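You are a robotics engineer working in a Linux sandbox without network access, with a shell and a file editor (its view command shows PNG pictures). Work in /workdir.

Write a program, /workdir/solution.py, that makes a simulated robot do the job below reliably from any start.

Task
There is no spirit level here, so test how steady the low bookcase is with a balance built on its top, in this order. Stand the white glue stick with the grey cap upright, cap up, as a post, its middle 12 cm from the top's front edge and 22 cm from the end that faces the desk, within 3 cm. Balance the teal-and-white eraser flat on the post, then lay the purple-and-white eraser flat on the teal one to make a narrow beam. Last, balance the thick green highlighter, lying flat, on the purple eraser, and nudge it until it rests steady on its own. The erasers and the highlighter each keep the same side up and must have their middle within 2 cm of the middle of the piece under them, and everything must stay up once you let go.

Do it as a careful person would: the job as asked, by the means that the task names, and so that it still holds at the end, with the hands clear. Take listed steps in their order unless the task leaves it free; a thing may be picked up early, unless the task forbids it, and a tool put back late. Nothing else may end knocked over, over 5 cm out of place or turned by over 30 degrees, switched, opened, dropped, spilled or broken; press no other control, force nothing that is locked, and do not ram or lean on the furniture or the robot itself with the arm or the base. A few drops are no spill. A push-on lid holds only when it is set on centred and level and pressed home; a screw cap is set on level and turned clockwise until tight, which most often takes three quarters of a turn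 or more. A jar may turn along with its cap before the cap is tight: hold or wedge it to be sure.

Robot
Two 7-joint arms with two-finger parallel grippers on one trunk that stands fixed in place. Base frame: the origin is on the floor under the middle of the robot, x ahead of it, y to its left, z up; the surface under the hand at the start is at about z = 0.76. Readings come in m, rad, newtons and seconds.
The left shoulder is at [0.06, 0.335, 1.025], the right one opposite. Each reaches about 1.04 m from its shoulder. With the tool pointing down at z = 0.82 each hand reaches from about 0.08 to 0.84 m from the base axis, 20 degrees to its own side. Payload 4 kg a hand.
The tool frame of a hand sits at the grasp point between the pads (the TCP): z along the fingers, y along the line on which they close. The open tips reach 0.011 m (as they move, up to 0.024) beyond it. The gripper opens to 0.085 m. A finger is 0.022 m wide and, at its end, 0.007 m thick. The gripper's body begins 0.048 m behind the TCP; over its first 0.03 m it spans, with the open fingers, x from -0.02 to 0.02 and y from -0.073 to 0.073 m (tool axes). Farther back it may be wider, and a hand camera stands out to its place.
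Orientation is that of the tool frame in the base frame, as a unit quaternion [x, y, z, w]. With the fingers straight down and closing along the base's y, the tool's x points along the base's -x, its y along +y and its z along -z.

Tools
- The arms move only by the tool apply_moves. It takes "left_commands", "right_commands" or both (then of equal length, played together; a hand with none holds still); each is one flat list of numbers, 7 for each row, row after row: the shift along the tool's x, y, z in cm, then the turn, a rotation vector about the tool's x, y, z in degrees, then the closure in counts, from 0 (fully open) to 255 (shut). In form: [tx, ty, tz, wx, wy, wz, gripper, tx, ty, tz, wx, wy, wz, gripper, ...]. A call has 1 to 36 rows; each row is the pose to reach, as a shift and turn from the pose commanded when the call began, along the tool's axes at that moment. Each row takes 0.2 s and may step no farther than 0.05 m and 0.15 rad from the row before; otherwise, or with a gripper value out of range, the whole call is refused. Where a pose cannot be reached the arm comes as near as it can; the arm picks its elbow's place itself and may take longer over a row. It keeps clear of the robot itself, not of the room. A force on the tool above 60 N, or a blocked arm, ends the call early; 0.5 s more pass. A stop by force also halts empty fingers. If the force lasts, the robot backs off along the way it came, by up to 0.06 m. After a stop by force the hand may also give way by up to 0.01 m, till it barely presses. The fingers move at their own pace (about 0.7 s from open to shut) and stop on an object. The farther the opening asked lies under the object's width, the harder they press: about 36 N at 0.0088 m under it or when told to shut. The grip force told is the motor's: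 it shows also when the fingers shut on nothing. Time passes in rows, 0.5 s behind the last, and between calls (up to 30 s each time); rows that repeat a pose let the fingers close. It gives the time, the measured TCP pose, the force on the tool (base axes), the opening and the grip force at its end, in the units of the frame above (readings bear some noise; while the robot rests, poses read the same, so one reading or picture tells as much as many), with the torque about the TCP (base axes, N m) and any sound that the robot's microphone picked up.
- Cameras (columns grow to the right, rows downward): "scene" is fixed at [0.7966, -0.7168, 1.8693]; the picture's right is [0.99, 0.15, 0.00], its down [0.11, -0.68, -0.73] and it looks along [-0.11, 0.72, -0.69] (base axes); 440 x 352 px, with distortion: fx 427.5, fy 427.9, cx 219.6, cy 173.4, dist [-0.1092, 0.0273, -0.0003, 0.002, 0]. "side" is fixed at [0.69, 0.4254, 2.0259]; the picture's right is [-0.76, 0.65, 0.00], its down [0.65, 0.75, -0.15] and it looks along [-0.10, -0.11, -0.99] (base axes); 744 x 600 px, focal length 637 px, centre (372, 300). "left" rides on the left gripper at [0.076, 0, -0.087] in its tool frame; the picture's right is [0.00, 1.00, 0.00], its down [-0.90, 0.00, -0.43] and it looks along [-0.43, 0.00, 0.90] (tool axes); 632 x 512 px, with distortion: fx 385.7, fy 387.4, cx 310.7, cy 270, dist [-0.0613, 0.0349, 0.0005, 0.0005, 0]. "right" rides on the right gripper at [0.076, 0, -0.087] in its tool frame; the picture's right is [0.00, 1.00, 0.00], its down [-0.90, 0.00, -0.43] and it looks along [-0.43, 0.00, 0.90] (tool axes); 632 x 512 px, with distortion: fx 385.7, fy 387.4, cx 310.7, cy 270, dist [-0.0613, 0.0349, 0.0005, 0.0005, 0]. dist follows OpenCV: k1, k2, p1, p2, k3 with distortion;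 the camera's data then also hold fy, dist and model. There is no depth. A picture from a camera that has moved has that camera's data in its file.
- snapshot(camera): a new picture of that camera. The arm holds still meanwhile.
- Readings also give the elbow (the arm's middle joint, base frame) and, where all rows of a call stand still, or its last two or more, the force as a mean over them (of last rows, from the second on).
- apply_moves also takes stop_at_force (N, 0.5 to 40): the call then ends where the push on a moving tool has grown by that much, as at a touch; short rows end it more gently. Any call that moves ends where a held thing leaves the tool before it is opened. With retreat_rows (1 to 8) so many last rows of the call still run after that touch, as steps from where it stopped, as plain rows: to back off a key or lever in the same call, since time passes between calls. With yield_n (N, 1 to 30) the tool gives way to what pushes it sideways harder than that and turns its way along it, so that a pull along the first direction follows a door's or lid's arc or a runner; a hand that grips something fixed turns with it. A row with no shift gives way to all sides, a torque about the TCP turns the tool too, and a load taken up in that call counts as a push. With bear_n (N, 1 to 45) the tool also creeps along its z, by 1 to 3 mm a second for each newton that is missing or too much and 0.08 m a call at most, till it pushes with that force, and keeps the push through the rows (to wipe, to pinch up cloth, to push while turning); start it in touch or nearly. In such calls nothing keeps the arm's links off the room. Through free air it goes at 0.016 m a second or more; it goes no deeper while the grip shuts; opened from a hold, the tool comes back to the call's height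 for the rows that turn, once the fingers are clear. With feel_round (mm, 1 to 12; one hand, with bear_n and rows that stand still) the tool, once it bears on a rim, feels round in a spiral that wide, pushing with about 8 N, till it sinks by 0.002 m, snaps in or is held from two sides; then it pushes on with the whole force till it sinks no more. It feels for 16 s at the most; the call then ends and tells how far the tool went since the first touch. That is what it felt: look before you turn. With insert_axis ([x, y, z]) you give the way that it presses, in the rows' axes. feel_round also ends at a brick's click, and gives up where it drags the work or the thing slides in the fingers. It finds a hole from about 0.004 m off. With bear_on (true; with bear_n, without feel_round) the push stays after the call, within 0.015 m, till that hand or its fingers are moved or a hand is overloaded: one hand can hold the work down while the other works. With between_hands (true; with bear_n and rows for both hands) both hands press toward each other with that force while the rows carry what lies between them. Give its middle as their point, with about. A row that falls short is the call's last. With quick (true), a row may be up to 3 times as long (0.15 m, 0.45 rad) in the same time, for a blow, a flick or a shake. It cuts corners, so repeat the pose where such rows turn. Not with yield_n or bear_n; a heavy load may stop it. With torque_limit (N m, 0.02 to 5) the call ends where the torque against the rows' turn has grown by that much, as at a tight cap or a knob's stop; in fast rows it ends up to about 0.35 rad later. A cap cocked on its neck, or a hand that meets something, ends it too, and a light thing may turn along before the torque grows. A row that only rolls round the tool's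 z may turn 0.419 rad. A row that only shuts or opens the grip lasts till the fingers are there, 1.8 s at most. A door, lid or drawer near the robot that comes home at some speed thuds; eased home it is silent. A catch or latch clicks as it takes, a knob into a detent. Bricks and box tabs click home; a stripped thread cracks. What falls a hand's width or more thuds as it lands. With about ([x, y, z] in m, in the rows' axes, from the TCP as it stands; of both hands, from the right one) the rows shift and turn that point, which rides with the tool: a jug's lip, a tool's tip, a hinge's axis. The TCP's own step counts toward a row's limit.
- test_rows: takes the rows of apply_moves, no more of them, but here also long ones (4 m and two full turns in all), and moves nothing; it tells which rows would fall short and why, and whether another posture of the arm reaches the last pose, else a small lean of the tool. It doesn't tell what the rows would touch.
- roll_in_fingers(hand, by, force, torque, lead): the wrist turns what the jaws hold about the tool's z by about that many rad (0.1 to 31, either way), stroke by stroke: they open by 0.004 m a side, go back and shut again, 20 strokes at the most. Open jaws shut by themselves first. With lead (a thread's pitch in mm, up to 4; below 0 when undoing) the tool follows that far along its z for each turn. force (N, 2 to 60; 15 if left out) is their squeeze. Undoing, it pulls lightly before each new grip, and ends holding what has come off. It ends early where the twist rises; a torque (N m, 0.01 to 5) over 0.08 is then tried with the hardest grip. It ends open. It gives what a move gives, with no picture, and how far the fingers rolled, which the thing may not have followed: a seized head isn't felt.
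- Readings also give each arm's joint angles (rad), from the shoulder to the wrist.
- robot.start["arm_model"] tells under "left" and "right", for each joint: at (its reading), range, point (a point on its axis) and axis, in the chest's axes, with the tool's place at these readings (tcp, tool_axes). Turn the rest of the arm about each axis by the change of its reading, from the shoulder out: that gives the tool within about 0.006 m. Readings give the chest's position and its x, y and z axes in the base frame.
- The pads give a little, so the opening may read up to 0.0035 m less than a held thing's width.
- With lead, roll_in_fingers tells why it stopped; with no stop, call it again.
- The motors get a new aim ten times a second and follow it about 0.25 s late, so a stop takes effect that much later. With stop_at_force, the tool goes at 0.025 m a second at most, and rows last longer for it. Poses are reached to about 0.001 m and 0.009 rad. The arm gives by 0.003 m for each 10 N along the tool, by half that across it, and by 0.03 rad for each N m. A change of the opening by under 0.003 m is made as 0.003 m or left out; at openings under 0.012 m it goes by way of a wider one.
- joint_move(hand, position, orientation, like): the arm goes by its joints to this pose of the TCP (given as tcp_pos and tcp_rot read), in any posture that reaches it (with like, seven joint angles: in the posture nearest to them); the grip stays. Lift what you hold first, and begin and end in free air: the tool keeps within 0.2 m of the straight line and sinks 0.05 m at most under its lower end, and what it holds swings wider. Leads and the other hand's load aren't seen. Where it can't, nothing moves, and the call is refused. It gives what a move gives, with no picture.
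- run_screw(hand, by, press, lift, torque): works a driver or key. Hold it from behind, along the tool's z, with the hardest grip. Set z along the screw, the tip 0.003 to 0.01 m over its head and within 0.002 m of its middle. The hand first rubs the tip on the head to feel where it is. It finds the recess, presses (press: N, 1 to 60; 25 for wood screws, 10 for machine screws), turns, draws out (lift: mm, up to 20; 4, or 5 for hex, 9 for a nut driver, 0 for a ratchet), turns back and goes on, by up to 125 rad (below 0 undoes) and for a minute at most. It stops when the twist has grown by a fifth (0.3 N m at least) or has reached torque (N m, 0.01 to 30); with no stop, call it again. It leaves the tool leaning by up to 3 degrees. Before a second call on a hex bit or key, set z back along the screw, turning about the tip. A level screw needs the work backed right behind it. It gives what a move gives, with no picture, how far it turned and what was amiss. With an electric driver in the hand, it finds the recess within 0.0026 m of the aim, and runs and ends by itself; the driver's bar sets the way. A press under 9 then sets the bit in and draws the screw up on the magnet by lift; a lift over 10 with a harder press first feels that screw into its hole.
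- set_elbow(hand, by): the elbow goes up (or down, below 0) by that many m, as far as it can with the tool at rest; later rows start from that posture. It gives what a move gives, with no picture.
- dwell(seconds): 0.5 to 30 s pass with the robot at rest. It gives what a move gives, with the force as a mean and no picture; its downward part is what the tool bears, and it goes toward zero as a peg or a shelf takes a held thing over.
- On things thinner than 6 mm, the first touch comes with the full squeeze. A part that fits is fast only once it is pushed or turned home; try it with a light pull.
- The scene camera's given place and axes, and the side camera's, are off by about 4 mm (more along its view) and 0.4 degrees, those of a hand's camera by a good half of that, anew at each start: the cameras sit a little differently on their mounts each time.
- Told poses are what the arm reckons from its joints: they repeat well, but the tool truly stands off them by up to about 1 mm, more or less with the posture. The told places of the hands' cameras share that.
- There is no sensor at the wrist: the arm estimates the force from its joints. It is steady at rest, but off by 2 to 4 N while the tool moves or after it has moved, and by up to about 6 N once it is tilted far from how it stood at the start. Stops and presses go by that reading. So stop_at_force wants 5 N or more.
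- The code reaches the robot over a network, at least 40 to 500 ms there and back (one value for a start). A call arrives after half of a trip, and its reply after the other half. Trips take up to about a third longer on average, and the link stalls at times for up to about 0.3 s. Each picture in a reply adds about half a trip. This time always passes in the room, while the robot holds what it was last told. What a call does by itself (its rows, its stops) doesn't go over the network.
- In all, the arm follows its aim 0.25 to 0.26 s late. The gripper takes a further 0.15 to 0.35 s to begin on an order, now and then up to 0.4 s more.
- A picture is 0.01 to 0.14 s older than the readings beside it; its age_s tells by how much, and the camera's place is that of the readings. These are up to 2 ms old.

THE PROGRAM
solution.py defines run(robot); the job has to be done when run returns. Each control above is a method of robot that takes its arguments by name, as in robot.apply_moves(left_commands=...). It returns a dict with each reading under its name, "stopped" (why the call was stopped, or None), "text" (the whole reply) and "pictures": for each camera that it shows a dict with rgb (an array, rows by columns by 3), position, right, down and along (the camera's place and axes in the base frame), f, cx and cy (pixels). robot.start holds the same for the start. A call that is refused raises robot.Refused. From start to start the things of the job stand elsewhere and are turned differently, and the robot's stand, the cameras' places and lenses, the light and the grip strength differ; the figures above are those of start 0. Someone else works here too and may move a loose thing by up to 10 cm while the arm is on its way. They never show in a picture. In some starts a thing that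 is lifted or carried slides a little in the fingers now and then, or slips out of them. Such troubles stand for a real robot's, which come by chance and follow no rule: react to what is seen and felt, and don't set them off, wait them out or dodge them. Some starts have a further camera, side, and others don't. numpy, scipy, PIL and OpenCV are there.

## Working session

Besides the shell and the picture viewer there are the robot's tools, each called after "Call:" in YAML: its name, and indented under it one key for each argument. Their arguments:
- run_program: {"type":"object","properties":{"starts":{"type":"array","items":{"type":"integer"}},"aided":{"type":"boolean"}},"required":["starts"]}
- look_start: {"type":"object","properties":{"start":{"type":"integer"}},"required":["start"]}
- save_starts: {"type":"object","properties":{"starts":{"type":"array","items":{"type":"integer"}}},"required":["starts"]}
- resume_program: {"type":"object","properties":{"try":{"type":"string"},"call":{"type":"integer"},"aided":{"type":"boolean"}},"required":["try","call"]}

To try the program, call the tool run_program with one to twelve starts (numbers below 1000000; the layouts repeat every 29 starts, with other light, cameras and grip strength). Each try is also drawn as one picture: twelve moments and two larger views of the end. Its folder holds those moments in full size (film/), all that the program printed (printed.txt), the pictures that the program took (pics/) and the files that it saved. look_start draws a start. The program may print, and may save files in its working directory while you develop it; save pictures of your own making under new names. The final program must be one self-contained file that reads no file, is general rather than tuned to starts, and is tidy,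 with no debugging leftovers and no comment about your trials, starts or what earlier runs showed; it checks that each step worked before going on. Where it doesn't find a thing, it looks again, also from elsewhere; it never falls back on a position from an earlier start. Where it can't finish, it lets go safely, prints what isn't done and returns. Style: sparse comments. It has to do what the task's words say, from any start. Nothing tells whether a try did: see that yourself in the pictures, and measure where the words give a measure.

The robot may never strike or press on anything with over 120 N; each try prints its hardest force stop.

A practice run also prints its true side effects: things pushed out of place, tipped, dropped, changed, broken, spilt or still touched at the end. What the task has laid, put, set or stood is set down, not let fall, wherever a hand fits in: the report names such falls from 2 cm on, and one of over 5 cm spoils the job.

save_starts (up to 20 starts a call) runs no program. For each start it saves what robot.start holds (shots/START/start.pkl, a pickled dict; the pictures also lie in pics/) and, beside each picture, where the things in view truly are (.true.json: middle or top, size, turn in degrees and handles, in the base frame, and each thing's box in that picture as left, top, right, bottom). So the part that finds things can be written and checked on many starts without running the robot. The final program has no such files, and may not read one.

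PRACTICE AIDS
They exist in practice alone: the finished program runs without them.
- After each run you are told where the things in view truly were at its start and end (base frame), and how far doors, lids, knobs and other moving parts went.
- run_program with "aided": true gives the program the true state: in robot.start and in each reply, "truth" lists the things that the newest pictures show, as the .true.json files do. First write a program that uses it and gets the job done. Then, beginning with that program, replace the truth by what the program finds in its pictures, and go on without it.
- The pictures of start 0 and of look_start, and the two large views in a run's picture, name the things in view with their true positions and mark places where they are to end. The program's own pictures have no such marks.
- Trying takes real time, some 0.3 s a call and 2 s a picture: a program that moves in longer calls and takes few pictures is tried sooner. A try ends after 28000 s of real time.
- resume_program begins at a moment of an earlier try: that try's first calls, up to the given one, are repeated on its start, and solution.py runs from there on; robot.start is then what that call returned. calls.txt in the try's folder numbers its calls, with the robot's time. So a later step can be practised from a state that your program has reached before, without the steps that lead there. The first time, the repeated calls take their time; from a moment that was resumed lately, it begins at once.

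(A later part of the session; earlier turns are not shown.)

Call:
run_program:
  starts: [1,5,6,7,8,9,10,11,13,18,19,25]
  aided: true

```text
start 1: the program ran to its end; ended at 184 s after 147 calls; force stops 0; side effects: none; picture: runs/009_start1/film.png
truly, at the start (base frame, m): glue stick middle [0.692, 0.308, 0.948], turned 103.0 degrees; low bookcase top top [0.838, 0.37, 0.9], turned -90.0 degrees; eraser middle [0.73, 0.38, 0.906], turned -90.0 degrees; eraser middle [0.74, 0.03, 0.906], turned 0.0 degrees; highlighter middle [0.78, 0.1, 0.908], turned 0.0 degrees; mug middle [0.53, -0.2, 0.807], turned -50.0 degrees
truly, at the end (base frame, m): glue stick middle [0.802, 0.204, 0.948], turned 105.0 degrees; low bookcase top top [0.838, 0.37, 0.9], turned -90.0 degrees; eraser middle [0.802, 0.204, 1.003], turned -55.0 degrees; eraser middle [0.803, 0.203, 1.014], turned -55.0 degrees; highlighter middle [0.802, 0.205, 1.028], turned 35.0 degrees; desk fan plug middle [0.988, 0.34, 1.03], turned -90.0 degrees; desk lamp plug middle [0.988, 0.05, 1.03], turned -90.0 degrees; desk fan cord middle [0.954, 0.397, 0.922]; desk lamp cord middle [0.923, -0.041, 0.893]; desk fan vanes middle [0.803, 0.58, 1.165], turned to 0.0 degrees (shut 0.0, open 180.0); desk fan middle [0.845, 0.58, 1.099], turned -90.0 degrees; desk fan speed dial middle [0.775, 0.58, 0.947], turned to 0.0 degrees (shut 0.0, open 120.0); paperback middle [0.802, 0.346, 0.728], turned -90.0 degrees; paperback middle [0.802, 0.384, 0.735], turned -90.0 degrees; paperback middle [0.802, 0.42, 0.739], turned -90.0 degrees
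truly, parts that move: desk fan vanes turns from 0 (shut) to 180 (open) degrees: 0 at the start, 0 to 0 on the way, 0 at the end; desk fan speed dial turns from 0 (shut) to 120 (open) degrees: 0 at the start, 0 to 0 on the way, 0 at the end; desk lamp switch slides from 0 (shut) to 2 (open) mm: -0 at the start, -0 to -0 on the way, -0 at the end
MOVED teal pre teal 68.8 [0.73, 0.38, 0.906] [0.752, 0.43, 0.906] -91.0 0 tcp [0.7242 0.3806 0.9241]

start 5: the program ran to its end; ended at 165 s after 141 calls; force stops 0; side effects: none; picture: runs/009_start5/film.png
truly, at the start (base frame, m): glue stick middle [0.833, 0.371, 0.948], turned 103.0 degrees; low bookcase top top [0.838, 0.37, 0.9], turned -90.0 degrees; eraser middle [0.73, 0.38, 0.906], turned -90.0 degrees; eraser middle [0.74, 0.03, 0.906], turned 0.0 degrees; highlighter middle [0.78, 0.1, 0.908], turned 0.0 degrees; mug middle [0.53, -0.2, 0.807], turned -50.0 degrees
truly, at the end (base frame, m): glue stick middle [0.803, 0.206, 0.948], turned 86.0 degrees; low bookcase top top [0.838, 0.37, 0.9], turned -90.0 degrees; eraser middle [0.802, 0.206, 1.003], turned -55.0 degrees; eraser middle [0.803, 0.206, 1.014], turned -55.0 degrees; highlighter middle [0.803, 0.206, 1.028], turned 35.0 degrees; desk fan plug middle [0.988, 0.34, 1.03], turned -90.0 degrees; desk lamp plug middle [0.988, 0.05, 1.03], turned -90.0 degrees; desk fan cord middle [0.954, 0.397, 0.922]; desk lamp cord middle [0.923, -0.041, 0.893]; desk fan vanes middle [0.803, 0.58, 1.165], turned to 0.0 degrees (shut 0.0, open 180.0); desk fan middle [0.845, 0.58, 1.099], turned -90.0 degrees; desk fan speed dial middle [0.775, 0.58, 0.947], turned to 0.0 degrees (shut 0.0, open 120.0); paperback middle [0.802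, 0.346, 0.728], turned -90.0 degrees; paperback middle [0.802, 0.384, 0.735], turned -90.0 degrees; paperback middle [0.802, 0.42, 0.739], turned -90.0 degrees
truly, parts that move: desk fan vanes turns from 0 (shut) to 180 (open) degrees: 0 at the start, 0 to 0 on the way, 0 at the end; desk fan speed dial turns from 0 (shut) to 120 (open) degrees: 0 at the start, 0 to 0 on the way, 0 at the end; desk lamp switch slides from 0 (shut) to 2 (open) mm: -0 at the start, -0 to -0 on the way, -0 at the end

start 6: the program ran to its end; ended at 148 s after 138 calls; force stops 0; side effects: none; picture: runs/009_start6/film.png
truly, at the start (base frame, m): glue stick middle [0.956, 0.144, 0.948], turned 68.0 degrees; low bookcase top top [0.838, 0.37, 0.9], turned -90.0 degrees; eraser middle [0.73, 0.38, 0.906], turned -90.0 degrees; eraser middle [0.74, 0.03, 0.906], turned 0.0 degrees; highlighter middle [0.78, 0.1, 0.908], turned 0.0 degrees; mug middle [0.53, -0.2, 0.807], turned -50.0 degrees; code slip middle [0.51, -0.325, 0.761], its own corners [[0.457, -0.355, 0.76], [0.556, -0.365, 0.76], [0.563, -0.296, 0.76], [0.464, -0.285, 0.76]], 100% lying open
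truly, at the end (base frame, m): glue stick middle [0.803, 0.203, 0.948], turned 80.0 degrees; low bookcase top top [0.838, 0.37, 0.9], turned -90.0 degrees; eraser middle [0.804, 0.203, 1.003], turned -55.0 degrees; eraser middle [0.803, 0.203, 1.014], turned -55.0 degrees; highlighter middle [0.802, 0.203, 1.028], turned 35.0 degrees; desk fan plug middle [0.988, 0.34, 1.03], turned -90.0 degrees; desk lamp plug middle [0.988, 0.05, 1.03], turned -90.0 degrees; desk fan cord middle [0.954, 0.397, 0.922]; desk lamp cord middle [0.923, -0.041, 0.893]; desk fan vanes middle [0.803, 0.58, 1.165], turned to 0.0 degrees (shut 0.0, open 180.0); desk fan middle [0.845, 0.58, 1.099], turned -90.0 degrees; desk fan speed dial middle [0.775, 0.58, 0.947], turned to 0.0 degrees (shut 0.0, open 120.0); paperback middle [0.802, 0.346, 0.728], turned -90.0 degrees; paperback middle [0.802, 0.384, 0.735], turned -90.0 degrees; paperback middle [0.802, 0.42, 0.739], turned -90.0 degrees
truly, parts that move: desk fan vanes turns from 0 (shut) to 180 (open) degrees: 0 at the start, 0 to 0 on the way, 0 at the end; desk fan speed dial turns from 0 (shut) to 120 (open) degrees: 0 at the start, 0 to 0 on the way, 0 at the end; desk lamp switch slides from 0 (shut) to 2 (open) mm: -0 at the start, -0 to -0 on the way, -0 at the end

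start 7: the program ran to its end; ended at 215 s after 138 calls; force stops 0; side effects: none; picture: runs/009_start7/film.png
truly, at the start (base frame, m): glue stick middle [0.732, 0.28, 0.948], turned -18.0 degrees; low bookcase top top [0.838, 0.37, 0.9], turned -90.0 degrees; eraser middle [0.73, 0.38, 0.906], turned -90.0 degrees; eraser middle [0.74, 0.03, 0.906], turned 0.0 degrees; highlighter middle [0.78, 0.1, 0.908], turned 0.0 degrees; desk fan vanes middle [0.803, 0.58, 1.165], turned to 0.0 degrees (shut 0.0, open 180.0)
truly, at the end (base frame, m): glue stick middle [0.803, 0.205, 0.948], turned -13.0 degrees; low bookcase top top [0.838, 0.37, 0.9], turned -90.0 degrees; eraser middle [0.803, 0.205, 1.003], turned -55.0 degrees; eraser middle [0.803, 0.205, 1.014], turned -55.0 degrees; highlighter middle [0.804, 0.206, 1.028], turned 35.0 degrees; desk fan plug middle [0.988, 0.34, 1.03], turned -90.0 degrees; desk lamp plug middle [0.988, 0.05, 1.03], turned -90.0 degrees; desk fan cord middle [0.954, 0.397, 0.922]; desk lamp cord middle [0.923, -0.041, 0.893]; desk fan vanes middle [0.803, 0.58, 1.165], turned to 0.0 degrees (shut 0.0, open 180.0); desk fan middle [0.845, 0.58, 1.099], turned -90.0 degrees; desk fan speed dial middle [0.775, 0.58, 0.947], turned to 0.0 degrees (shut 0.0, open 120.0); paperback middle [0.802, 0.346, 0.728], turned -90.0 degrees; paperback middle [0.802, 0.384, 0.735], turned -90.0 degrees; paperback middle [0.802, 0.42, 0.739], turned -90.0 degrees
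truly, parts that move: desk fan vanes turns from 0 (shut) to 180 (open) degrees: 0 at the start, 0 to 0 on the way, 0 at the end; desk fan speed dial turns from 0 (shut) to 120 (open) degrees: 0 at the start, 0 to 0 on the way, 0 at the end; desk lamp switch slides from 0 (shut) to 2 (open) mm: -0 at the start, -0 to -0 on the way, -0 at the end

start 8: the program ran to its end; ended at 241 s after 163 calls; force stops 0; side effects: none; picture: runs/009_start8/film.png
truly, at the start (base frame, m): glue stick middle [0.923, 0.307, 0.948], turned -139.0 degrees; low bookcase top top [0.838, 0.37, 0.9], turned -90.0 degrees; eraser middle [0.73, 0.38, 0.906], turned -90.0 degrees; eraser middle [0.74, 0.03, 0.906], turned 0.0 degrees; highlighter middle [0.78, 0.1, 0.908], turned 0.0 degrees; mug middle [0.53, -0.2, 0.807], turned -50.0 degrees
truly, at the end (base frame, m): glue stick middle [0.803, 0.205, 0.948], turned -132.0 degrees; low bookcase top top [0.838, 0.37, 0.9], turned -90.0 degrees; eraser middle [0.803, 0.205, 1.003], turned -55.0 degrees; eraser middle [0.804, 0.204, 1.014], turned -55.0 degrees; highlighter middle [0.803, 0.205, 1.028], turned 35.0 degrees; desk fan plug middle [0.988, 0.34, 1.03], turned -90.0 degrees; desk lamp plug middle [0.988, 0.05, 1.03], turned -90.0 degrees; desk fan cord middle [0.954, 0.397, 0.922]; desk lamp cord middle [0.923, -0.04, 0.893]; desk fan vanes middle [0.803, 0.58, 1.165], turned to 0.0 degrees (shut 0.0, open 180.0); desk fan middle [0.845, 0.58, 1.099], turned -90.0 degrees; desk fan speed dial middle [0.775, 0.58, 0.947], turned to 0.0 degrees (shut 0.0, open 120.0); paperback middle [0.802, 0.346, 0.728], turned -90.0 degrees; paperback middle [0.802, 0.384, 0.735], turned -90.0 degrees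; paperback middle [0.802, 0.42, 0.739], turned -90.0 degrees
truly, parts that move: desk fan vanes turns from 0 (shut) to 180 (open) degrees: 0 at the start, 0 to 0 on the way, 0 at the end; desk fan speed dial turns from 0 (shut) to 120 (open) degrees: 0 at the start, 0 to 0 on the way, 0 at the end; desk lamp switch slides from 0 (shut) to 2 (open) mm: -0 at the start, -0 to -0 on the way, -0 at the end
MOVED teal pre teal 76.0 [0.73, 0.38, 0.906] [0.723, 0.306, 0.906] -90.0 0 tcp [0.7254 0.3802 0.9267]
SLIDE purple grip purple 138.3 [-7.1 -0.5 22.7  0. ] [-22.8   0.4  49.1   0. ] [0.745, 0.03, 0.906] 0.0 0.0167
STOP stopped in row 4 (left hand): the held thing left the tool; the commanded pose is now the measured one
LOST purple [0.745, 0.03, 0.906] 0.0 0 0.0173 [0.7311 0.0302 0.9583] []

start 9: the program ran to its end; ended at 181 s after 139 calls; force stops 0; side effects: none; picture: runs/009_start9/film.png
truly, at the start (base frame, m): glue stick middle [0.94, 0.296, 0.948], turned -81.0 degrees; low bookcase top top [0.838, 0.37, 0.9], turned -90.0 degrees; eraser middle [0.73, 0.38, 0.906], turned -90.0 degrees; eraser middle [0.74, 0.03, 0.906], turned 0.0 degrees; highlighter middle [0.78, 0.1, 0.908], turned 0.0 degrees; mug middle [0.53, -0.2, 0.807], turned -50.0 degrees
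truly, at the end (base frame, m): glue stick middle [0.804, 0.205, 0.948], turned -77.0 degrees; low bookcase top top [0.838, 0.37, 0.9], turned -90.0 degrees; eraser middle [0.804, 0.205, 1.003], turned -55.0 degrees; eraser middle [0.804, 0.205, 1.014], turned -55.0 degrees; highlighter middle [0.804, 0.205, 1.028], turned 35.0 degrees; desk fan plug middle [0.988, 0.34, 1.03], turned -90.0 degrees; desk lamp plug middle [0.988, 0.05, 1.03], turned -90.0 degrees; desk fan cord middle [0.954, 0.397, 0.922]; desk lamp cord middle [0.923, -0.041, 0.893]; desk fan vanes middle [0.803, 0.58, 1.165], turned to 0.0 degrees (shut 0.0, open 180.0); desk fan middle [0.845, 0.58, 1.099], turned -90.0 degrees; desk fan speed dial middle [0.775, 0.58, 0.947], turned to 0.0 degrees (shut 0.0, open 120.0); paperback middle [0.802, 0.346, 0.728], turned -90.0 degrees; paperback middle [0.802, 0.384, 0.735], turned -90.0 degrees; paperback middle [0.802, 0.42, 0.739], turned -90.0 degrees
truly, parts that move: desk fan vanes turns from 0 (shut) to 180 (open) degrees: 0 at the start, 0 to 0 on the way, 0 at the end; desk fan speed dial turns from 0 (shut) to 120 (open) degrees: 0 at the start, 0 to 0 on the way, 0 at the end; desk lamp switch slides from 0 (shut) to 2 (open) mm: -0 at the start, -0 to -0 on the way, -0 at the end
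SLIDE glue lifted glue 41.8 [-17.1  -0.2  20.4   0. ] [-24.    0.5  45.5   2. ] [0.82, 0.204, 0.949] -77.0 0.0244

start 10: the program ran to its end; ended at 172 s after 134 calls; force stops 0; side effects: none; picture: runs/009_start10/film.png
truly, at the start (base frame, m): glue stick middle [0.874, 0.364, 0.948], turned 3.0 degrees; low bookcase top top [0.838, 0.37, 0.9], turned -90.0 degrees; eraser middle [0.73, 0.38, 0.906], turned -90.0 degrees; eraser middle [0.74, 0.03, 0.906], turned 0.0 degrees; highlighter middle [0.78, 0.1, 0.908], turned 0.0 degrees; mug middle [0.53, -0.2, 0.807], turned -50.0 degrees
truly, at the end (base frame, m): glue stick middle [0.803, 0.204, 0.948], turned -14.0 degrees; low bookcase top top [0.838, 0.37, 0.9], turned -90.0 degrees; eraser middle [0.803, 0.204, 1.003], turned -55.0 degrees; eraser middle [0.804, 0.203, 1.014], turned -55.0 degrees; highlighter middle [0.803, 0.204, 1.028], turned 35.0 degrees; desk fan plug middle [0.988, 0.34, 1.03], turned -90.0 degrees; desk lamp plug middle [0.988, 0.05, 1.03], turned -90.0 degrees; desk fan cord middle [0.954, 0.397, 0.922]; desk lamp cord middle [0.923, -0.041, 0.893]; desk fan vanes middle [0.803, 0.58, 1.165], turned to 0.0 degrees (shut 0.0, open 180.0); desk fan middle [0.845, 0.58, 1.099], turned -90.0 degrees; desk fan speed dial middle [0.775, 0.58, 0.947], turned to 0.0 degrees (shut 0.0, open 120.0); paperback middle [0.802, 0.346, 0.728], turned -90.0 degrees; paperback middle [0.802, 0.384, 0.735], turned -90.0 degrees; paperback middle [0.802, 0.42, 0.739], turned -90.0 degrees
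truly, parts that move: desk fan vanes turns from 0 (shut) to 180 (open) degrees: 0 at the start, 0 to 0 on the way, 0 at the end; desk fan speed dial turns from 0 (shut) to 120 (open) degrees: 0 at the start, 0 to 0 on the way, 0 at the end; desk lamp switch slides from 0 (shut) to 2 (open) mm: -0 at the start, -0 to -0 on the way, -0 at the end
MOVED glue down glue 47.0 [0.803, 0.205, 0.951] [0.803, 0.204, 0.948] -14.0 0 tcp [0.7968 0.2039 0.9756]

start 11: the program ran to its end; ended at 163 s after 146 calls; force stops 0; side effects: none; picture: runs/009_start11/film.png
truly, at the start (base frame, m): glue stick middle [0.741, 0.153, 0.948], turned 99.0 degrees; low bookcase top top [0.838, 0.37, 0.9], turned -90.0 degrees; eraser middle [0.73, 0.38, 0.906], turned -90.0 degrees; eraser middle [0.74, 0.03, 0.906], turned 0.0 degrees; highlighter middle [0.78, 0.1, 0.908], turned 0.0 degrees
truly, at the end (base frame, m): glue stick middle [0.803, 0.205, 0.948], turned 113.0 degrees; low bookcase top top [0.838, 0.37, 0.9], turned -90.0 degrees; eraser middle [0.803, 0.204, 1.003], turned -55.0 degrees; eraser middle [0.804, 0.205, 1.014], turned -55.0 degrees; highlighter middle [0.803, 0.205, 1.028], turned 35.0 degrees; desk fan plug middle [0.988, 0.34, 1.03], turned -90.0 degrees; desk lamp plug middle [0.988, 0.05, 1.03], turned -90.0 degrees; desk fan cord middle [0.954, 0.397, 0.922]; desk lamp cord middle [0.923, -0.04, 0.893]; desk fan vanes middle [0.803, 0.58, 1.165], turned to 0.0 degrees (shut 0.0, open 180.0); desk fan middle [0.845, 0.58, 1.099], turned -90.0 degrees; desk fan speed dial middle [0.775, 0.58, 0.947], turned to 0.0 degrees (shut 0.0, open 120.0); paperback middle [0.802, 0.346, 0.728], turned -90.0 degrees; paperback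 middle [0.802, 0.384, 0.735], turned -90.0 degrees; paperback middle [0.802, 0.42, 0.739], turned -90.0 degrees
truly, parts that move: desk fan vanes turns from 0 (shut) to 180 (open) degrees: 0 at the start, 0 to 0 on the way, 0 at the end; desk fan speed dial turns from 0 (shut) to 120 (open) degrees: 0 at the start, 0 to 0 on the way, 0 at the end; desk lamp switch slides from 0 (shut) to 2 (open) mm: -0 at the start, -0 to -0 on the way, -0 at the end
MOVED teal above teal 54.8 [0.73, 0.38, 0.906] [0.73, 0.349, 0.906] -90.0 0 tcp [0.7237 0.3793 0.9739]
MOVED teal pre teal None [0.73, 0.349, 0.906] [0.73, 0.326, 0.906] -90.0 0 tcp [0.7237 0.3793 0.9739]

start 13: the program ran to its end; ended at 163 s after 141 calls; force stops 0; side effects: none; picture: runs/009_start13/film.png
truly, at the start (base frame, m): glue stick middle [0.908, 0.094, 0.948], turned -81.0 degrees; low bookcase top top [0.838, 0.37, 0.9], turned -90.0 degrees; eraser middle [0.73, 0.38, 0.906], turned -90.0 degrees; eraser middle [0.74, 0.03, 0.906], turned 0.0 degrees; highlighter middle [0.78, 0.1, 0.908], turned 0.0 degrees; mug middle [0.53, -0.2, 0.807], turned -50.0 degrees
truly, at the end (base frame, m): glue stick middle [0.804, 0.205, 0.948], turned -65.0 degrees; low bookcase top top [0.838, 0.37, 0.9], turned -90.0 degrees; eraser middle [0.804, 0.205, 1.003], turned -55.0 degrees; eraser middle [0.805, 0.206, 1.014], turned -55.0 degrees; highlighter middle [0.804, 0.205, 1.028], turned 35.0 degrees; desk fan plug middle [0.988, 0.34, 1.03], turned -90.0 degrees; desk lamp plug middle [0.988, 0.05, 1.03], turned -90.0 degrees; desk fan cord middle [0.954, 0.397, 0.922]; desk lamp cord middle [0.923, -0.041, 0.893]; desk fan vanes middle [0.803, 0.58, 1.165], turned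 to 0.0 degrees (shut 0.0, open 180.0); desk fan middle [0.845, 0.58, 1.099], turned -90.0 degrees; desk fan speed dial middle [0.775, 0.58, 0.947], turned to 0.0 degrees (shut 0.0, open 120.0); paperback middle [0.802, 0.346, 0.728], turned -90.0 degrees; paperback middle [0.802, 0.384, 0.735], turned -90.0 degrees; paperback middle [0.802, 0.42, 0.739], turned -90.0 degrees
truly, parts that move: desk fan vanes turns from 0 (shut) to 180 (open) degrees: 0 at the start, 0 to 0 on the way, 0 at the end; desk fan speed dial turns from 0 (shut) to 120 (open) degrees: 0 at the start, 0 to 0 on the way, 0 at the end; desk lamp switch slides from 0 (shut) to 2 (open) mm: -0 at the start, -0 to -0 on the way, -0 at the end

start 18: the program ran to its end; ended at 171 s after 136 calls; force stops 0; side effects: none; picture: runs/009_start18/film.png
truly, at the start (base frame, m): glue stick middle [0.944, 0.171, 0.948], turned 55.0 degrees; low bookcase top top [0.838, 0.37, 0.9], turned -90.0 degrees; eraser middle [0.73, 0.38, 0.906], turned -90.0 degrees; eraser middle [0.74, 0.03, 0.906], turned 0.0 degrees; highlighter middle [0.78, 0.1, 0.908], turned 0.0 degrees; mug middle [0.53, -0.2, 0.807], turned -50.0 degrees
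truly, at the end (base frame, m): glue stick middle [0.803, 0.204, 0.948], turned 66.0 degrees; low bookcase top top [0.838, 0.37, 0.9], turned -90.0 degrees; eraser middle [0.803, 0.205, 1.003], turned -55.0 degrees; eraser middle [0.803, 0.204, 1.014], turned -55.0 degrees; highlighter middle [0.802, 0.204, 1.028], turned 35.0 degrees; desk fan plug middle [0.988, 0.34, 1.03], turned -90.0 degrees; desk lamp plug middle [0.988, 0.05, 1.03], turned -90.0 degrees; desk fan cord middle [0.954, 0.397, 0.922]; desk lamp cord middle [0.923, -0.041, 0.893]; desk fan vanes middle [0.803, 0.58, 1.165], turned to 0.0 degrees (shut 0.0, open 180.0); desk fan middle [0.845, 0.58, 1.099], turned -90.0 degrees; desk fan speed dial middle [0.775, 0.58, 0.947], turned to 0.0 degrees (shut 0.0, open 120.0); paperback middle [0.802, 0.346, 0.728], turned -90.0 degrees; paperback middle [0.802, 0.384, 0.735], turned -90.0 degrees; paperback middle [0.802, 0.42, 0.739], turned -90.0 degrees
truly, parts that move: desk fan vanes turns from 0 (shut) to 180 (open) degrees: 0 at the start, 0 to 0 on the way, 0 at the end; desk fan speed dial turns from 0 (shut) to 120 (open) degrees: 0 at the start, 0 to 0 on the way, 0 at the end; desk lamp switch slides from 0 (shut) to 2 (open) mm: -0 at the start, -0 to -0 on the way, -0 at the end
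SLIDE teal risen teal 76.0 [-7.3  0.  16.8  0. ] [-8.6 -0.1 20.2  2. ] [0.803, 0.205, 1.02] -55.0 0.0619

start 19: the program ran to its end; ended at 188 s after 142 calls; force stops 0; side effects: none; picture: runs/009_start19/film.png
truly, at the start (base frame, m): glue stick middle [0.699, 0.148, 0.948], turned -162.0 degrees; low bookcase top top [0.838, 0.37, 0.9], turned -90.0 degrees; eraser middle [0.73, 0.38, 0.906], turned -90.0 degrees; eraser middle [0.74, 0.03, 0.906], turned 0.0 degrees; highlighter middle [0.78, 0.1, 0.908], turned 0.0 degrees; mug middle [0.53, -0.2, 0.807], turned -50.0 degrees
truly, at the end (base frame, m): glue stick middle [0.803, 0.204, 0.948], turned -146.0 degrees; low bookcase top top [0.838, 0.37, 0.9], turned -90.0 degrees; eraser middle [0.804, 0.205, 1.003], turned -55.0 degrees; eraser middle [0.804, 0.204, 1.014], turned -55.0 degrees; highlighter middle [0.803, 0.204, 1.028], turned 35.0 degrees; desk fan plug middle [0.988, 0.34, 1.03], turned -90.0 degrees; desk lamp plug middle [0.988, 0.05, 1.03], turned -90.0 degrees; desk fan cord middle [0.954, 0.397, 0.922]; desk lamp cord middle [0.923, -0.041, 0.893]; desk fan vanes middle [0.803, 0.58, 1.165], turned to 0.0 degrees (shut 0.0, open 180.0); desk fan middle [0.845, 0.58, 1.099], turned -90.0 degrees; desk fan speed dial middle [0.775, 0.58, 0.947], turned to 0.0 degrees (shut 0.0, open 120.0); paperback middle [0.802, 0.346, 0.728], turned -90.0 degrees; paperback middle [0.802, 0.384, 0.735], turned -90.0 degrees; paperback middle [0.802, 0.42, 0.739], turned -90.0 degrees
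truly, parts that move: desk fan vanes turns from 0 (shut) to 180 (open) degrees: 0 at the start, 0 to 0 on the way, 0 at the end; desk fan speed dial turns from 0 (shut) to 120 (open) degrees: 0 at the start, 0 to 0 on the way, 0 at the end; desk lamp switch slides from 0 (shut) to 2 (open) mm: -0 at the start, -0 to -0 on the way, -0 at the end

start 25: the program ran to its end; ended at 186 s after 140 calls; force stops 0; side effects: none; picture: runs/009_start25/film.png
truly, at the start (base frame, m): glue stick middle [0.778, 0.402, 0.948], turned 99.0 degrees; low bookcase top top [0.838, 0.37, 0.9], turned -90.0 degrees; eraser middle [0.73, 0.38, 0.906], turned -90.0 degrees; eraser middle [0.74, 0.03, 0.906], turned 0.0 degrees; highlighter middle [0.78, 0.1, 0.908], turned 0.0 degrees; desk fan vanes middle [0.803, 0.58, 1.165], turned to 0.0 degrees (shut 0.0, open 180.0); mug middle [0.53, -0.2, 0.807], turned -50.0 degrees; desk fan speed dial middle [0.775, 0.58, 0.947], turned to 0.0 degrees (shut 0.0, open 120.0); desk fan middle [0.845, 0.58, 1.099], turned -90.0 degrees
truly, at the end (base frame, m): glue stick middle [0.803, 0.206, 0.948], turned 79.0 degrees; low bookcase top top [0.838, 0.37, 0.9], turned -90.0 degrees; eraser middle [0.803, 0.206, 1.003], turned -55.0 degrees; eraser middle [0.803, 0.206, 1.014], turned -55.0 degrees; highlighter middle [0.803, 0.206, 1.028], turned 35.0 degrees; desk fan plug middle [0.988, 0.34, 1.03], turned -90.0 degrees; desk lamp plug middle [0.988, 0.05, 1.03], turned -90.0 degrees; desk fan cord middle [0.954, 0.397, 0.922]; desk lamp cord middle [0.923, -0.041, 0.893]; desk fan vanes middle [0.803, 0.58, 1.165], turned to 0.0 degrees (shut 0.0, open 180.0); desk fan middle [0.845, 0.58,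 1.099], turned -90.0 degrees; desk fan speed dial middle [0.775, 0.58, 0.947], turned to 0.0 degrees (shut 0.0, open 120.0); paperback middle [0.802, 0.346, 0.728], turned -90.0 degrees; paperback middle [0.802, 0.384, 0.735], turned -90.0 degrees; paperback middle [0.802, 0.42, 0.739], turned -90.0 degrees
truly, parts that move: desk fan vanes turns from 0 (shut) to 180 (open) degrees: 0 at the start, 0 to 0 on the way, 0 at the end; desk fan speed dial turns from 0 (shut) to 120 (open) degrees: 0 at the start, 0 to 0 on the way, 0 at the end; desk lamp switch slides from 0 (shut) to 2 (open) mm: -0 at the start, -0 to -0 on the way, -0 at the end
```

```bash
cd /workdir; cat > ds.py <<'E'
import pickle,glob,numpy as np
def runs(pat='runs/00[89]_start*'):
    return sorted(glob.glob(pat))
def load(r):
    return [(t,x['pictures'][c],x) for t,c,x in pickle.load(open(r+'/log.pkl','rb')) if c=='left']
E
python3 - <<'E'
import ds,cv2,numpy as np
ims=[]
for r in ['runs/009_start10','runs/009_start13','runs/008_start2']:
    L=ds.load(r)
    ims.append(np.hstack([cv2.resize(p['rgb'][...,::-1],(474,384),interpolation=cv2.INTER_AREA) for t,p,x in L[:4]]))
cv2.imwrite('v/a.png',np.vstack(ims))
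print([t for t,p,x in L])
E
```

```text
['A', 'B', 'C', 'D', 'above glue', 'pre glue', 'at glue', 'grip glue', 'lifted glue', 'carried glue', 'near glue', 'down glue', 'released glue', 'clear glue', 'above teal', 'pre teal', 'at teal', 'grip teal', 'lifted teal', 'carried teal', 'near teal', 'down teal', 'released teal', 'clear teal', 'above purple', 'pre purple', 'at purple', 'grip purple', 'lifted purple', 'carried purple', 'near purple', 'down purple', 'released purple', 'clear purple', 'above hl', 'pre hl', 'at hl', 'grip hl', 'lifted hl', 'carried hl', 'near hl', 'down hl', 'released hl', 'clear hl', 'side', 'end']
```

View /workdir/v/a.png

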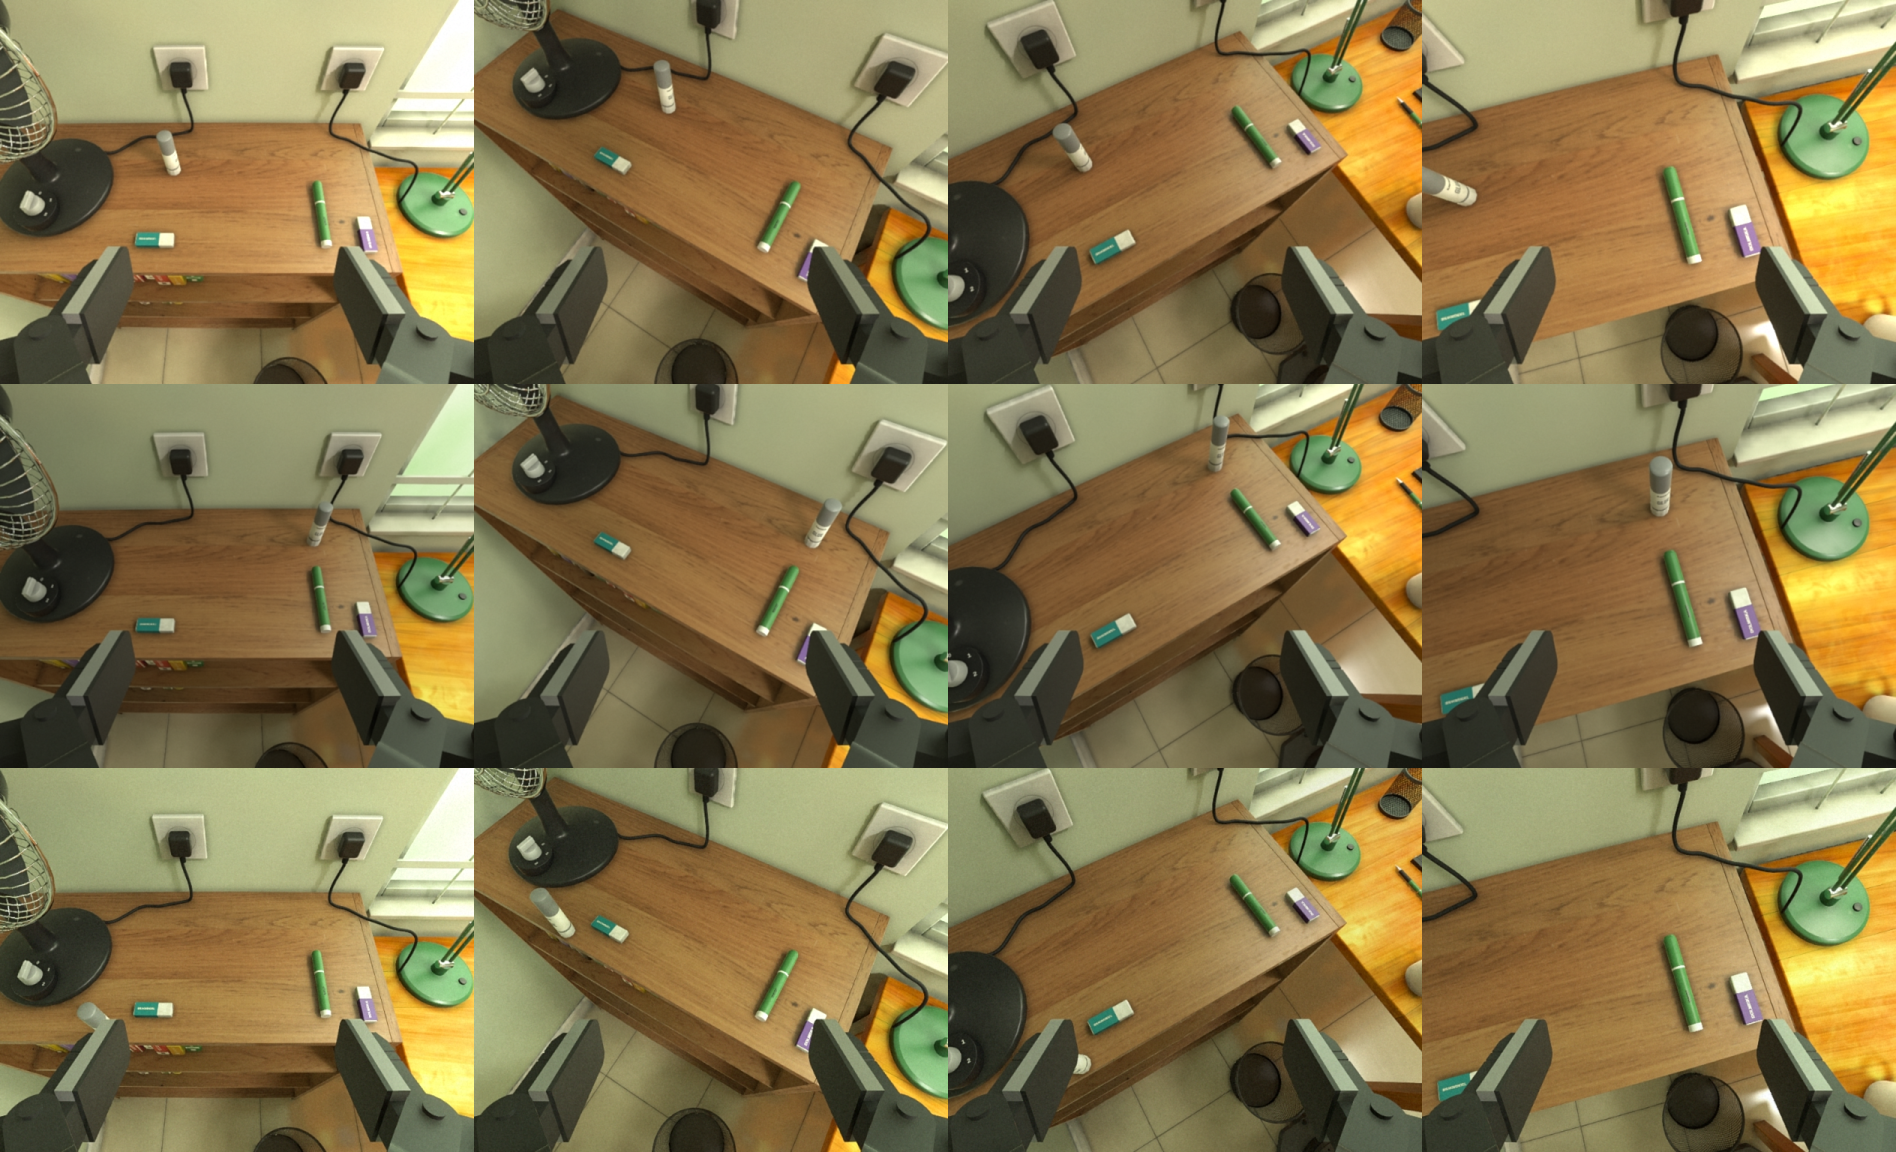

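```bash
cd /workdir; cat > vis0.py <<'E'
import cv2
import numpy as np
from scipy import ndimage, optimize
from scipy.spatial.transform import Rotation as Rot

UP = np.array([0.0, 0.0, 1.0])
rad = np.radians
CAMERA_PLACE = np.array([0.076, 0.0, -0.087])


def fingertip(gap):
    """How far the tips reach beyond the TCP at this opening."""
    return np.sqrt(0.05716**2 - (gap / 2 - 0.0049) ** 2) - 0.03203


class View:
    """A picture with its camera; `mount` corrects the told camera pose."""

    def __init__(self, picture, tool=None, mount=np.zeros(6)):
        self.picture, self.tool = picture, tool
        self.rgb = np.asarray(picture["rgb"], np.float32)
        self.height, self.width = self.rgb.shape[:2]
        self.focal = np.array([picture["f"], picture.get("fy", picture["f"])])
        self.middle = np.array([picture["cx"], picture["cy"]])
        self.dist = np.array(picture.get("dist", np.zeros(5)), float)
        self.remount(mount)
        self.open = np.ones((self.height, self.width), np.uint8)
        if tool:
            self.mask_fingers(*tool)

    def remount(self, mount):
        told = np.column_stack([self.picture[k] for k in ("right", "down", "along")])
        told = Rot.from_matrix(told).as_matrix()
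        self.place = self.picture["position"] + told @ mount[:3]
        self.axes = told @ Rot.from_rotvec(mount[3:]).as_matrix()

    def project(self, points):
        p = (points - self.place) @ self.axes
        depth = np.maximum(p[..., 2], 1e-3)
        x, y = p[..., 0] / depth, p[..., 1] / depth
        k1, k2, p1, p2, _ = self.dist
        r2 = np.minimum(x * x + y * y, 1.5)
        k = 1 + k1 * r2 + k2 * r2 * r2
        u = x * k + 2 * p1 * x * y + p2 * (r2 + 2 * x * x)
        v = y * k + p1 * (r2 + 2 * y * y) + 2 * p2 * x * y
        return np.stack([u, v], -1) * self.focal + self.middle

    def on_plane(self, pixels, z):
        n = (np.asarray(pixels, float).reshape(-1, 1, 2) - self.middle) / self.focal
        n = cv2.undistortPoints(n, np.eye(3), self.dist).reshape(-1, 2)
        rays = np.c_[n, np.ones(len(n))] @ self.axes.T
        return self.place + rays * ((z - self.place[2]) / np.minimum(rays[:, 2], -1e-3))[:, None]

    def mask_fingers(self, pos, rot, gap):
        g, tip = gap / 2, fingertip(gap)
        pad = [(0.0117, g - 0.0005, tip + 0.001), (0.0117, g + 0.009, tip + 0.001),
               (0.0117, g - 0.0005, tip - 0.039), (0.013, g + 0.021, tip - 0.039), (0.012, g + 0.015, tip - 0.012)]
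        links = [(0.016, g + 0.001, tip - 0.038), (0.016, g + 0.034, tip - 0.036),
                 (0.021, g + 0.001, tip - 0.044), (0.021, 0.005, -0.07), (0.021, 0.075, -0.06)]
        for part in (pad, links):
            for side in (1, -1):
                corners = np.array([(s * x, side * y, z) for x, y, z in part for s in (1, -1)])
                pixels = np.clip(self.project(pos + corners @ rot.T), -3000, 3000)
                cv2.fillConvexPoly(self.open, cv2.convexHull(np.round(pixels).astype(np.int32)), 0)

    def sample(self, image, pixels):
        p = np.clip(pixels, -9, 9999).astype(np.float32)
        flat = p.reshape(-1, p.shape[-2], 2) if p.ndim > 2 else p[None]
        out = cv2.remap(image, flat, None, cv2.INTER_LINEAR)
        return out.reshape(p.shape[:-1] + image.shape[2:])

    def shows(self, pixels):
        return self.sample(self.open, pixels) > 0


def grid(corner, size, cell, z):
    x, y = (corner[k] + cell * np.arange(int(size[k] / cell)) for k in (0, 1))
    return np.stack(np.broadcast_arrays(x[:, None], y[None, :], z), -1)


def grain(view, points, fine, coarse):
    """Band-passed log brightness of the view, laid onto these points, and where it is valid."""
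    pixels = view.project(points)
    rgb = view.sample(view.rgb, pixels)
    valid = view.shows(pixels) & (rgb[..., 0] > 1.08 * rgb[..., 1]) & (rgb[..., 1] > 1.08 * rgb[..., 2])
    valid = cv2.erode(valid.astype(np.float32), np.ones((5, 5)))
    light = np.log(rgb.sum(-1) + 20) * valid
    def blur(s):
        return cv2.GaussianBlur(light, (0, 0), s) / (cv2.GaussianBlur(valid, (0, 0), s) + 1e-6)
    return (blur(fine) - blur(coarse)) * valid, valid


def agreement(a, b, size):
    def mean(x):
        return cv2.blur(x, (size, size))
    return mean(a * b) / np.sqrt(np.maximum(mean(a * a) * mean(b * b), 0) + 1e-10)


def calibrate(views, z, corner, size, debug=False):
    """Match the grain between views; returns the camera's mount error and the height of the top."""
    mount, cell, half = np.zeros(6), 0.001, 16
    for reach in (9, 3, 2):
        points = grid(corner, size, cell, z)
        maps = [grain(v, points, 0.8, 4) for v in views]
        matches = []
        for i in range(len(views)):
            for j in range(i):
                (a, ok_a), (b, ok_b) = maps[i], maps[j]
                wide = half + reach
                full = cv2.blur(ok_a * ok_b, (2 * wide + 1, 2 * wide + 1))
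                first, second = [], []
                for r in range(wide, a.shape[0] - wide, 20):
                    for c in range(wide, a.shape[1] - wide, 20):
                        if full[r, c] < 0.9:
                            continue
                        score = cv2.matchTemplate(b[r - wide:r + wide + 1, c - wide:c + wide + 1],
                                                  a[r - half:r + half + 1, c - half:c + half + 1], cv2.TM_CCOEFF_NORMED)
                        m, n = np.unravel_index(score.argmax(), score.shape)
                        if score[m, n] < 0.55 or not (0 < m < 2 * reach and 0 < n < 2 * reach):
                            continue
                        s = score[m - 1:m + 2, n - 1:n + 2].astype(float)
                        cross = (s[0, 2] + s[2, 0] - s[0, 0] - s[2, 2]) / 4
                        curve = np.array([[2 * s[1, 1] - s[0, 1] - s[2, 1], cross], [cross, 2 * s[1, 1] - s[1, 0] - s[1, 2]]])
                        if np.linalg.eigvalsh(curve)[0] < 0.005:
                            continue
                        shift = np.array([m, n]) - reach + np.linalg.solve(curve, [(s[2, 1] - s[0, 1]) / 2, (s[1, 2] - s[1, 0]) / 2])
                        first.append(points[r, c])
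                        second.append((points[r, c] + np.r_[cell * shift, 0], np.linalg.cholesky(curve)))
                if first:
                    matches.append((views[i], views[i].project(np.array(first)),
                                    views[j], views[j].project(np.array([p for p, _ in second])), np.array([w for _, w in second])))

        def misfit(x):
            for v in views:
                v.remount(x[:6])
            gaps = [np.einsum("nij,ni->nj", w, (va.on_plane(pa, x[6]) - vb.on_plane(pb, x[6]))[:, :2]).ravel() / 0.0003
                    for va, pa, vb, pb, w in matches]
            return np.concatenate(gaps + [x[:3] / 0.003, x[3:6] / 0.005])
        fit = optimize.least_squares(misfit, np.r_[mount, z], loss="soft_l1", x_scale=0.002, f_scale=0.5)
        mount, z = fit.x[:6], fit.x[6]
        res = misfit(fit.x)
        if debug: print('   n', sum(len(m[1]) for m in matches), 'med', np.round(np.median(np.abs(res)), 2), end='')
    return mount, z
E
cat > t1.py <<'E'
import ds,time,pickle
from vis0 import *
np.set_printoptions(precision=2,suppress=True,linewidth=200)
out={}
for r in ds.runs():
    L=ds.load(r); t0=time.time()
    V=[View(p,(x['pos'],x['rot'],x['gap'])) for t,p,x in L[:4]]
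    zs=np.arange(0.70,1.05,0.003); sc=[]
    for z in zs:
        P=grid((0.6,-0.1),(0.45,0.7),0.002,z)
        M=[grain(v,P,0.7,3)[0] for v in V[:3]]
        sc.append(sum((agreement(M[i],M[j],21)>0.5).sum() for i in range(3) for j in range(i)))
    z=zs[np.argmax(sc)]; sc=np.array(sc)
    print(r[5:],'%.3f'%z,sc.max(),sc[abs(zs-z)>0.02].max(),end='')
    m,z=calibrate(V,z,(0.6,-0.1),(0.45,0.7),True)
    print(' z %.4f'%z,m[:3]*1000,np.degrees(m[3:]),'%.1fs'%(time.time()-t0)); out[r]=(m,z)
pickle.dump(out,open('calib.pkl','wb'))
E
python3 t1.py
```

```text
008_start0 0.910 104524 40829   n 1127 med 0.16   n 1332 med 0.16   n 1300 med 0.16 z 0.9051 [ 1.98 -0.33 -7.1 ] [-0.23 -0.22 -0.17] 4.3s
008_start2 0.901 115251 36876   n 1249 med 0.23   n 1355 med 0.23   n 1310 med 0.22 z 0.9021 [ 0.71 -1.57  0.61] [ 0.04 -0.1  -0.04] 3.8s
008_start3 0.904 100663 28321   n 1119 med 0.28   n 1256 med 0.28   n 1184 med 0.27 z 0.9009 [ 0.52 -0.55  0.28] [-0.26  0.06  0.23] 3.6s
009_start1 0.910 95367 29139   n 964 med 0.27   n 1026 med 0.23   n 983 med 0.23 z 0.9004 [0.77 4.1  1.6 ] [-0.04 -0.03 -0.16] 3.5s
009_start10 0.901 112643 49635   n 1207 med 0.31   n 1378 med 0.3   n 1320 med 0.29 z 0.9044 [ 2.39  0.38 -4.68] [ 0.27 -0.31 -0.31] 3.7s
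009_start11 0.898 101852 51491   n 1169 med 0.2   n 1201 med 0.19   n 1229 med 0.2 z 0.8975 [0.49 1.33 1.68] [0.08 0.1  0.11] 3.6s
009_start13 0.898 113313 51916   n 1194 med 0.15   n 1390 med 0.16   n 1362 med 0.15 z 0.9000 [ 0.88  0.07 -3.17] [ 0.16 -0.18  0.1 ] 3.8s
009_start18 0.901 107967 51109   n 1205 med 0.17   n 1376 med 0.17   n 1375 med 0.17 z 0.8983 [ 0.07 -0.47 -0.22] [-0.21  0.14  0.48] 3.8s
009_start19 0.901 110943 73210   n 1232 med 0.1   n 1388 med 0.1   n 1383 med 0.1 z 0.8986 [-1.02 -0.57  6.13] [-0.13  0.21  0.07] 3.9s
009_start25 0.904 100727 34406   n 1156 med 0.18   n 1234 med 0.18   n 1212 med 0.17 z 0.8961 [-1.07  1.48 -0.58] [-0.24  0.23  0.12] 3.6s
009_start5 0.904 96181 36656   n 1113 med 0.19   n 1208 med 0.19   n 1293 med 0.19 z 0.8965 [-1.25  2.12  0.29] [ 0.03 -0.11 -0.1 ] 3.6s
009_start6 0.892 83428 56233   n 1262 med 0.22   n 1398 med 0.24   n 1380 med 0.23 z 0.8963 [ 1.42 -1.08  3.89] [-0.05  0.14  0.32] 3.6s
009_start7 0.898 108884 43543   n 1213 med 0.12   n 1385 med 0.13   n 1376 med 0.12 z 0.8999 [ 2.02 -1.13 -4.99] [-0.06 -0.06 -0.14] 3.8s
009_start8 0.895 113074 45849   n 1177 med 0.14   n 1231 med 0.14   n 1223 med 0.14 z 0.8988 [-0.23 -1.16  3.26] [ 0.1  -0.07  0.4 ] 3.7s
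009_start9 0.895 114776 50420   n 1229 med 0.18   n 1362 med 0.19   n 1375 med 0.19 z 0.8993 [ 2.1  -1.62 -2.66] [ 0.05 -0.1   0.02] 3.8s
```

```bash
cd /workdir; cat > t2.py <<'E'
import ds,time,pickle
from vis0 import *
np.set_printoptions(precision=2,suppress=True,linewidth=200)
out={}
for r in ds.runs():
    L=ds.load(r); t0=time.time()
    V=[View(p,(x['pos'],x['rot'],x['gap'])) for t,p,x in L if t in 'ABCD' or t in ('side','end')]
    m,z=calibrate(V,0.9,(0.6,-0.1),(0.45,0.7))
    print(r[5:],' z %.4f'%z,m[:3]*1000,np.degrees(m[3:]),'%.1fs'%(time.time()-t0)); out[r]=(m,z)
pickle.dump(out,open('calib.pkl','wb'))
E
python3 t2.py
python3 - <<'E'
import ds
from vis0 import *
L=ds.load('runs/009_start13'); ims=[]
for t,p,x in L:
    if t in ('pre teal','grip teal','grip purple','pre hl'):
        v=View(p,(x['pos'],x['rot'],x['gap'])); im=p['rgb'][...,::-1].copy()
        cs,_=cv2.findContours(1-v.open,cv2.RETR_LIST,cv2.CHAIN_APPROX_NONE); cv2.drawContours(im,cs,-1,(0,255,255),1); ims.append(im[250:])
cv2.imwrite('v/a.png',np.vstack([np.hstack(ims[:2]),np.hstack(ims[2:4])]))
E
```

```text
008_start0  z 0.8953 [ 0.1  -0.28  1.46] [-0.66 -0.1   0.22] 2.7s
008_start2  z 0.8972 [-0.59 -0.06  4.66] [-0.05 -0.01  0.29] 2.8s
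008_start3  z 0.8988 [ 0.62 -0.37  2.11] [-0.34  0.02  0.32] 2.6s
009_start1  z 0.8987 [0.2  2.96 3.54] [-0.23  0.03 -0.2 ] 2.7s
009_start10  z 0.8992 [ 0.29 -2.4   1.78] [-0.29 -0.07 -0.32] 2.9s
009_start11  z 0.8992 [ 1.18  2.19 -0.15] [0.25 0.03 0.11] 2.8s
009_start13  z 0.9002 [ 0.48 -0.94 -2.32] [ 0.03 -0.11 -0.02] 2.8s
009_start18  z 0.9007 [ 1.16  0.01 -2.48] [-0.06  0.03  0.39] 2.8s
009_start19  z 0.8998 [-0.48 -0.54  5.14] [-0.07  0.15  0.02] 2.9s
009_start25  z 0.8988 [ 0.12  5.89 -3.9 ] [0.34 0.07 0.38] 2.6s
009_start5  z 0.8980 [-1.33  2.34 -0.92] [ 0.14 -0.09 -0.11] 2.6s
009_start6  z 0.8984 [ 2.01 -1.42  2.87] [-0.02  0.1   0.14] 2.7s
009_start7  z 0.8993 [ 1.93 -1.04 -4.31] [-0.08 -0.05 -0.12] 2.8s
009_start8  z 0.9005 [ 0.25 -0.62  1.39] [ 0.23 -0.12  0.38] 2.5s
009_start9  z 0.8975 [ 0.89 -0.93 -0.77] [0.05 0.02 0.16] 2.7s
```

View /workdir/v/a.png

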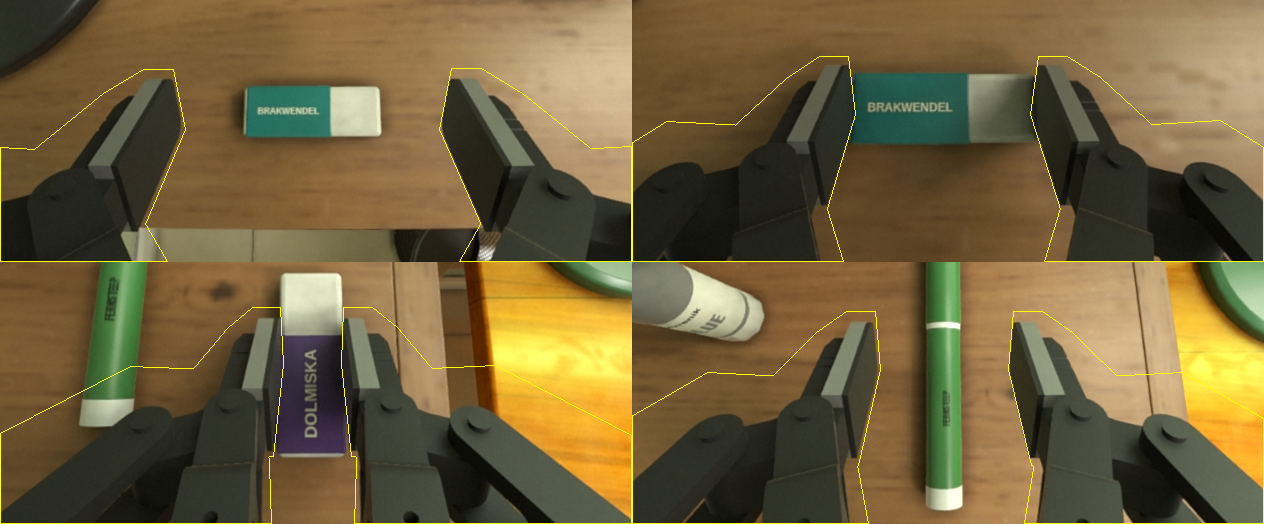

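```bash
cd /workdir; python3 - <<'E'
import ds
from vis0 import *
def get(r,tag): return [p['rgb'][...,::-1] for t,p,x in ds.load('runs/'+r) if t==tag][0]
def z(im,x,y,w,h,k): return cv2.resize(im[y:y+h,x:x+w],None,fx=k,fy=k,interpolation=cv2.INTER_CUBIC)
a=np.hstack([z(get('009_start13','A'),60,320,140,170,3),z(get('009_start10','A'),432,320,140,170,3),z(get('009_start13','grip glue'),241,280,140,170,3),z(get('009_start13','side'),215,150,210,255,2)])
b=np.hstack([z(get('009_start13','pre hl'),0,200,210,170,3),z(get('009_start7','pre teal'),215,280,210,170,3),z(get('009_start7','grip hl'),241,160,140,170,3)])
cv2.imwrite('v/a.png',np.vstack([a,b]))
E
```

```text
(no output)
```

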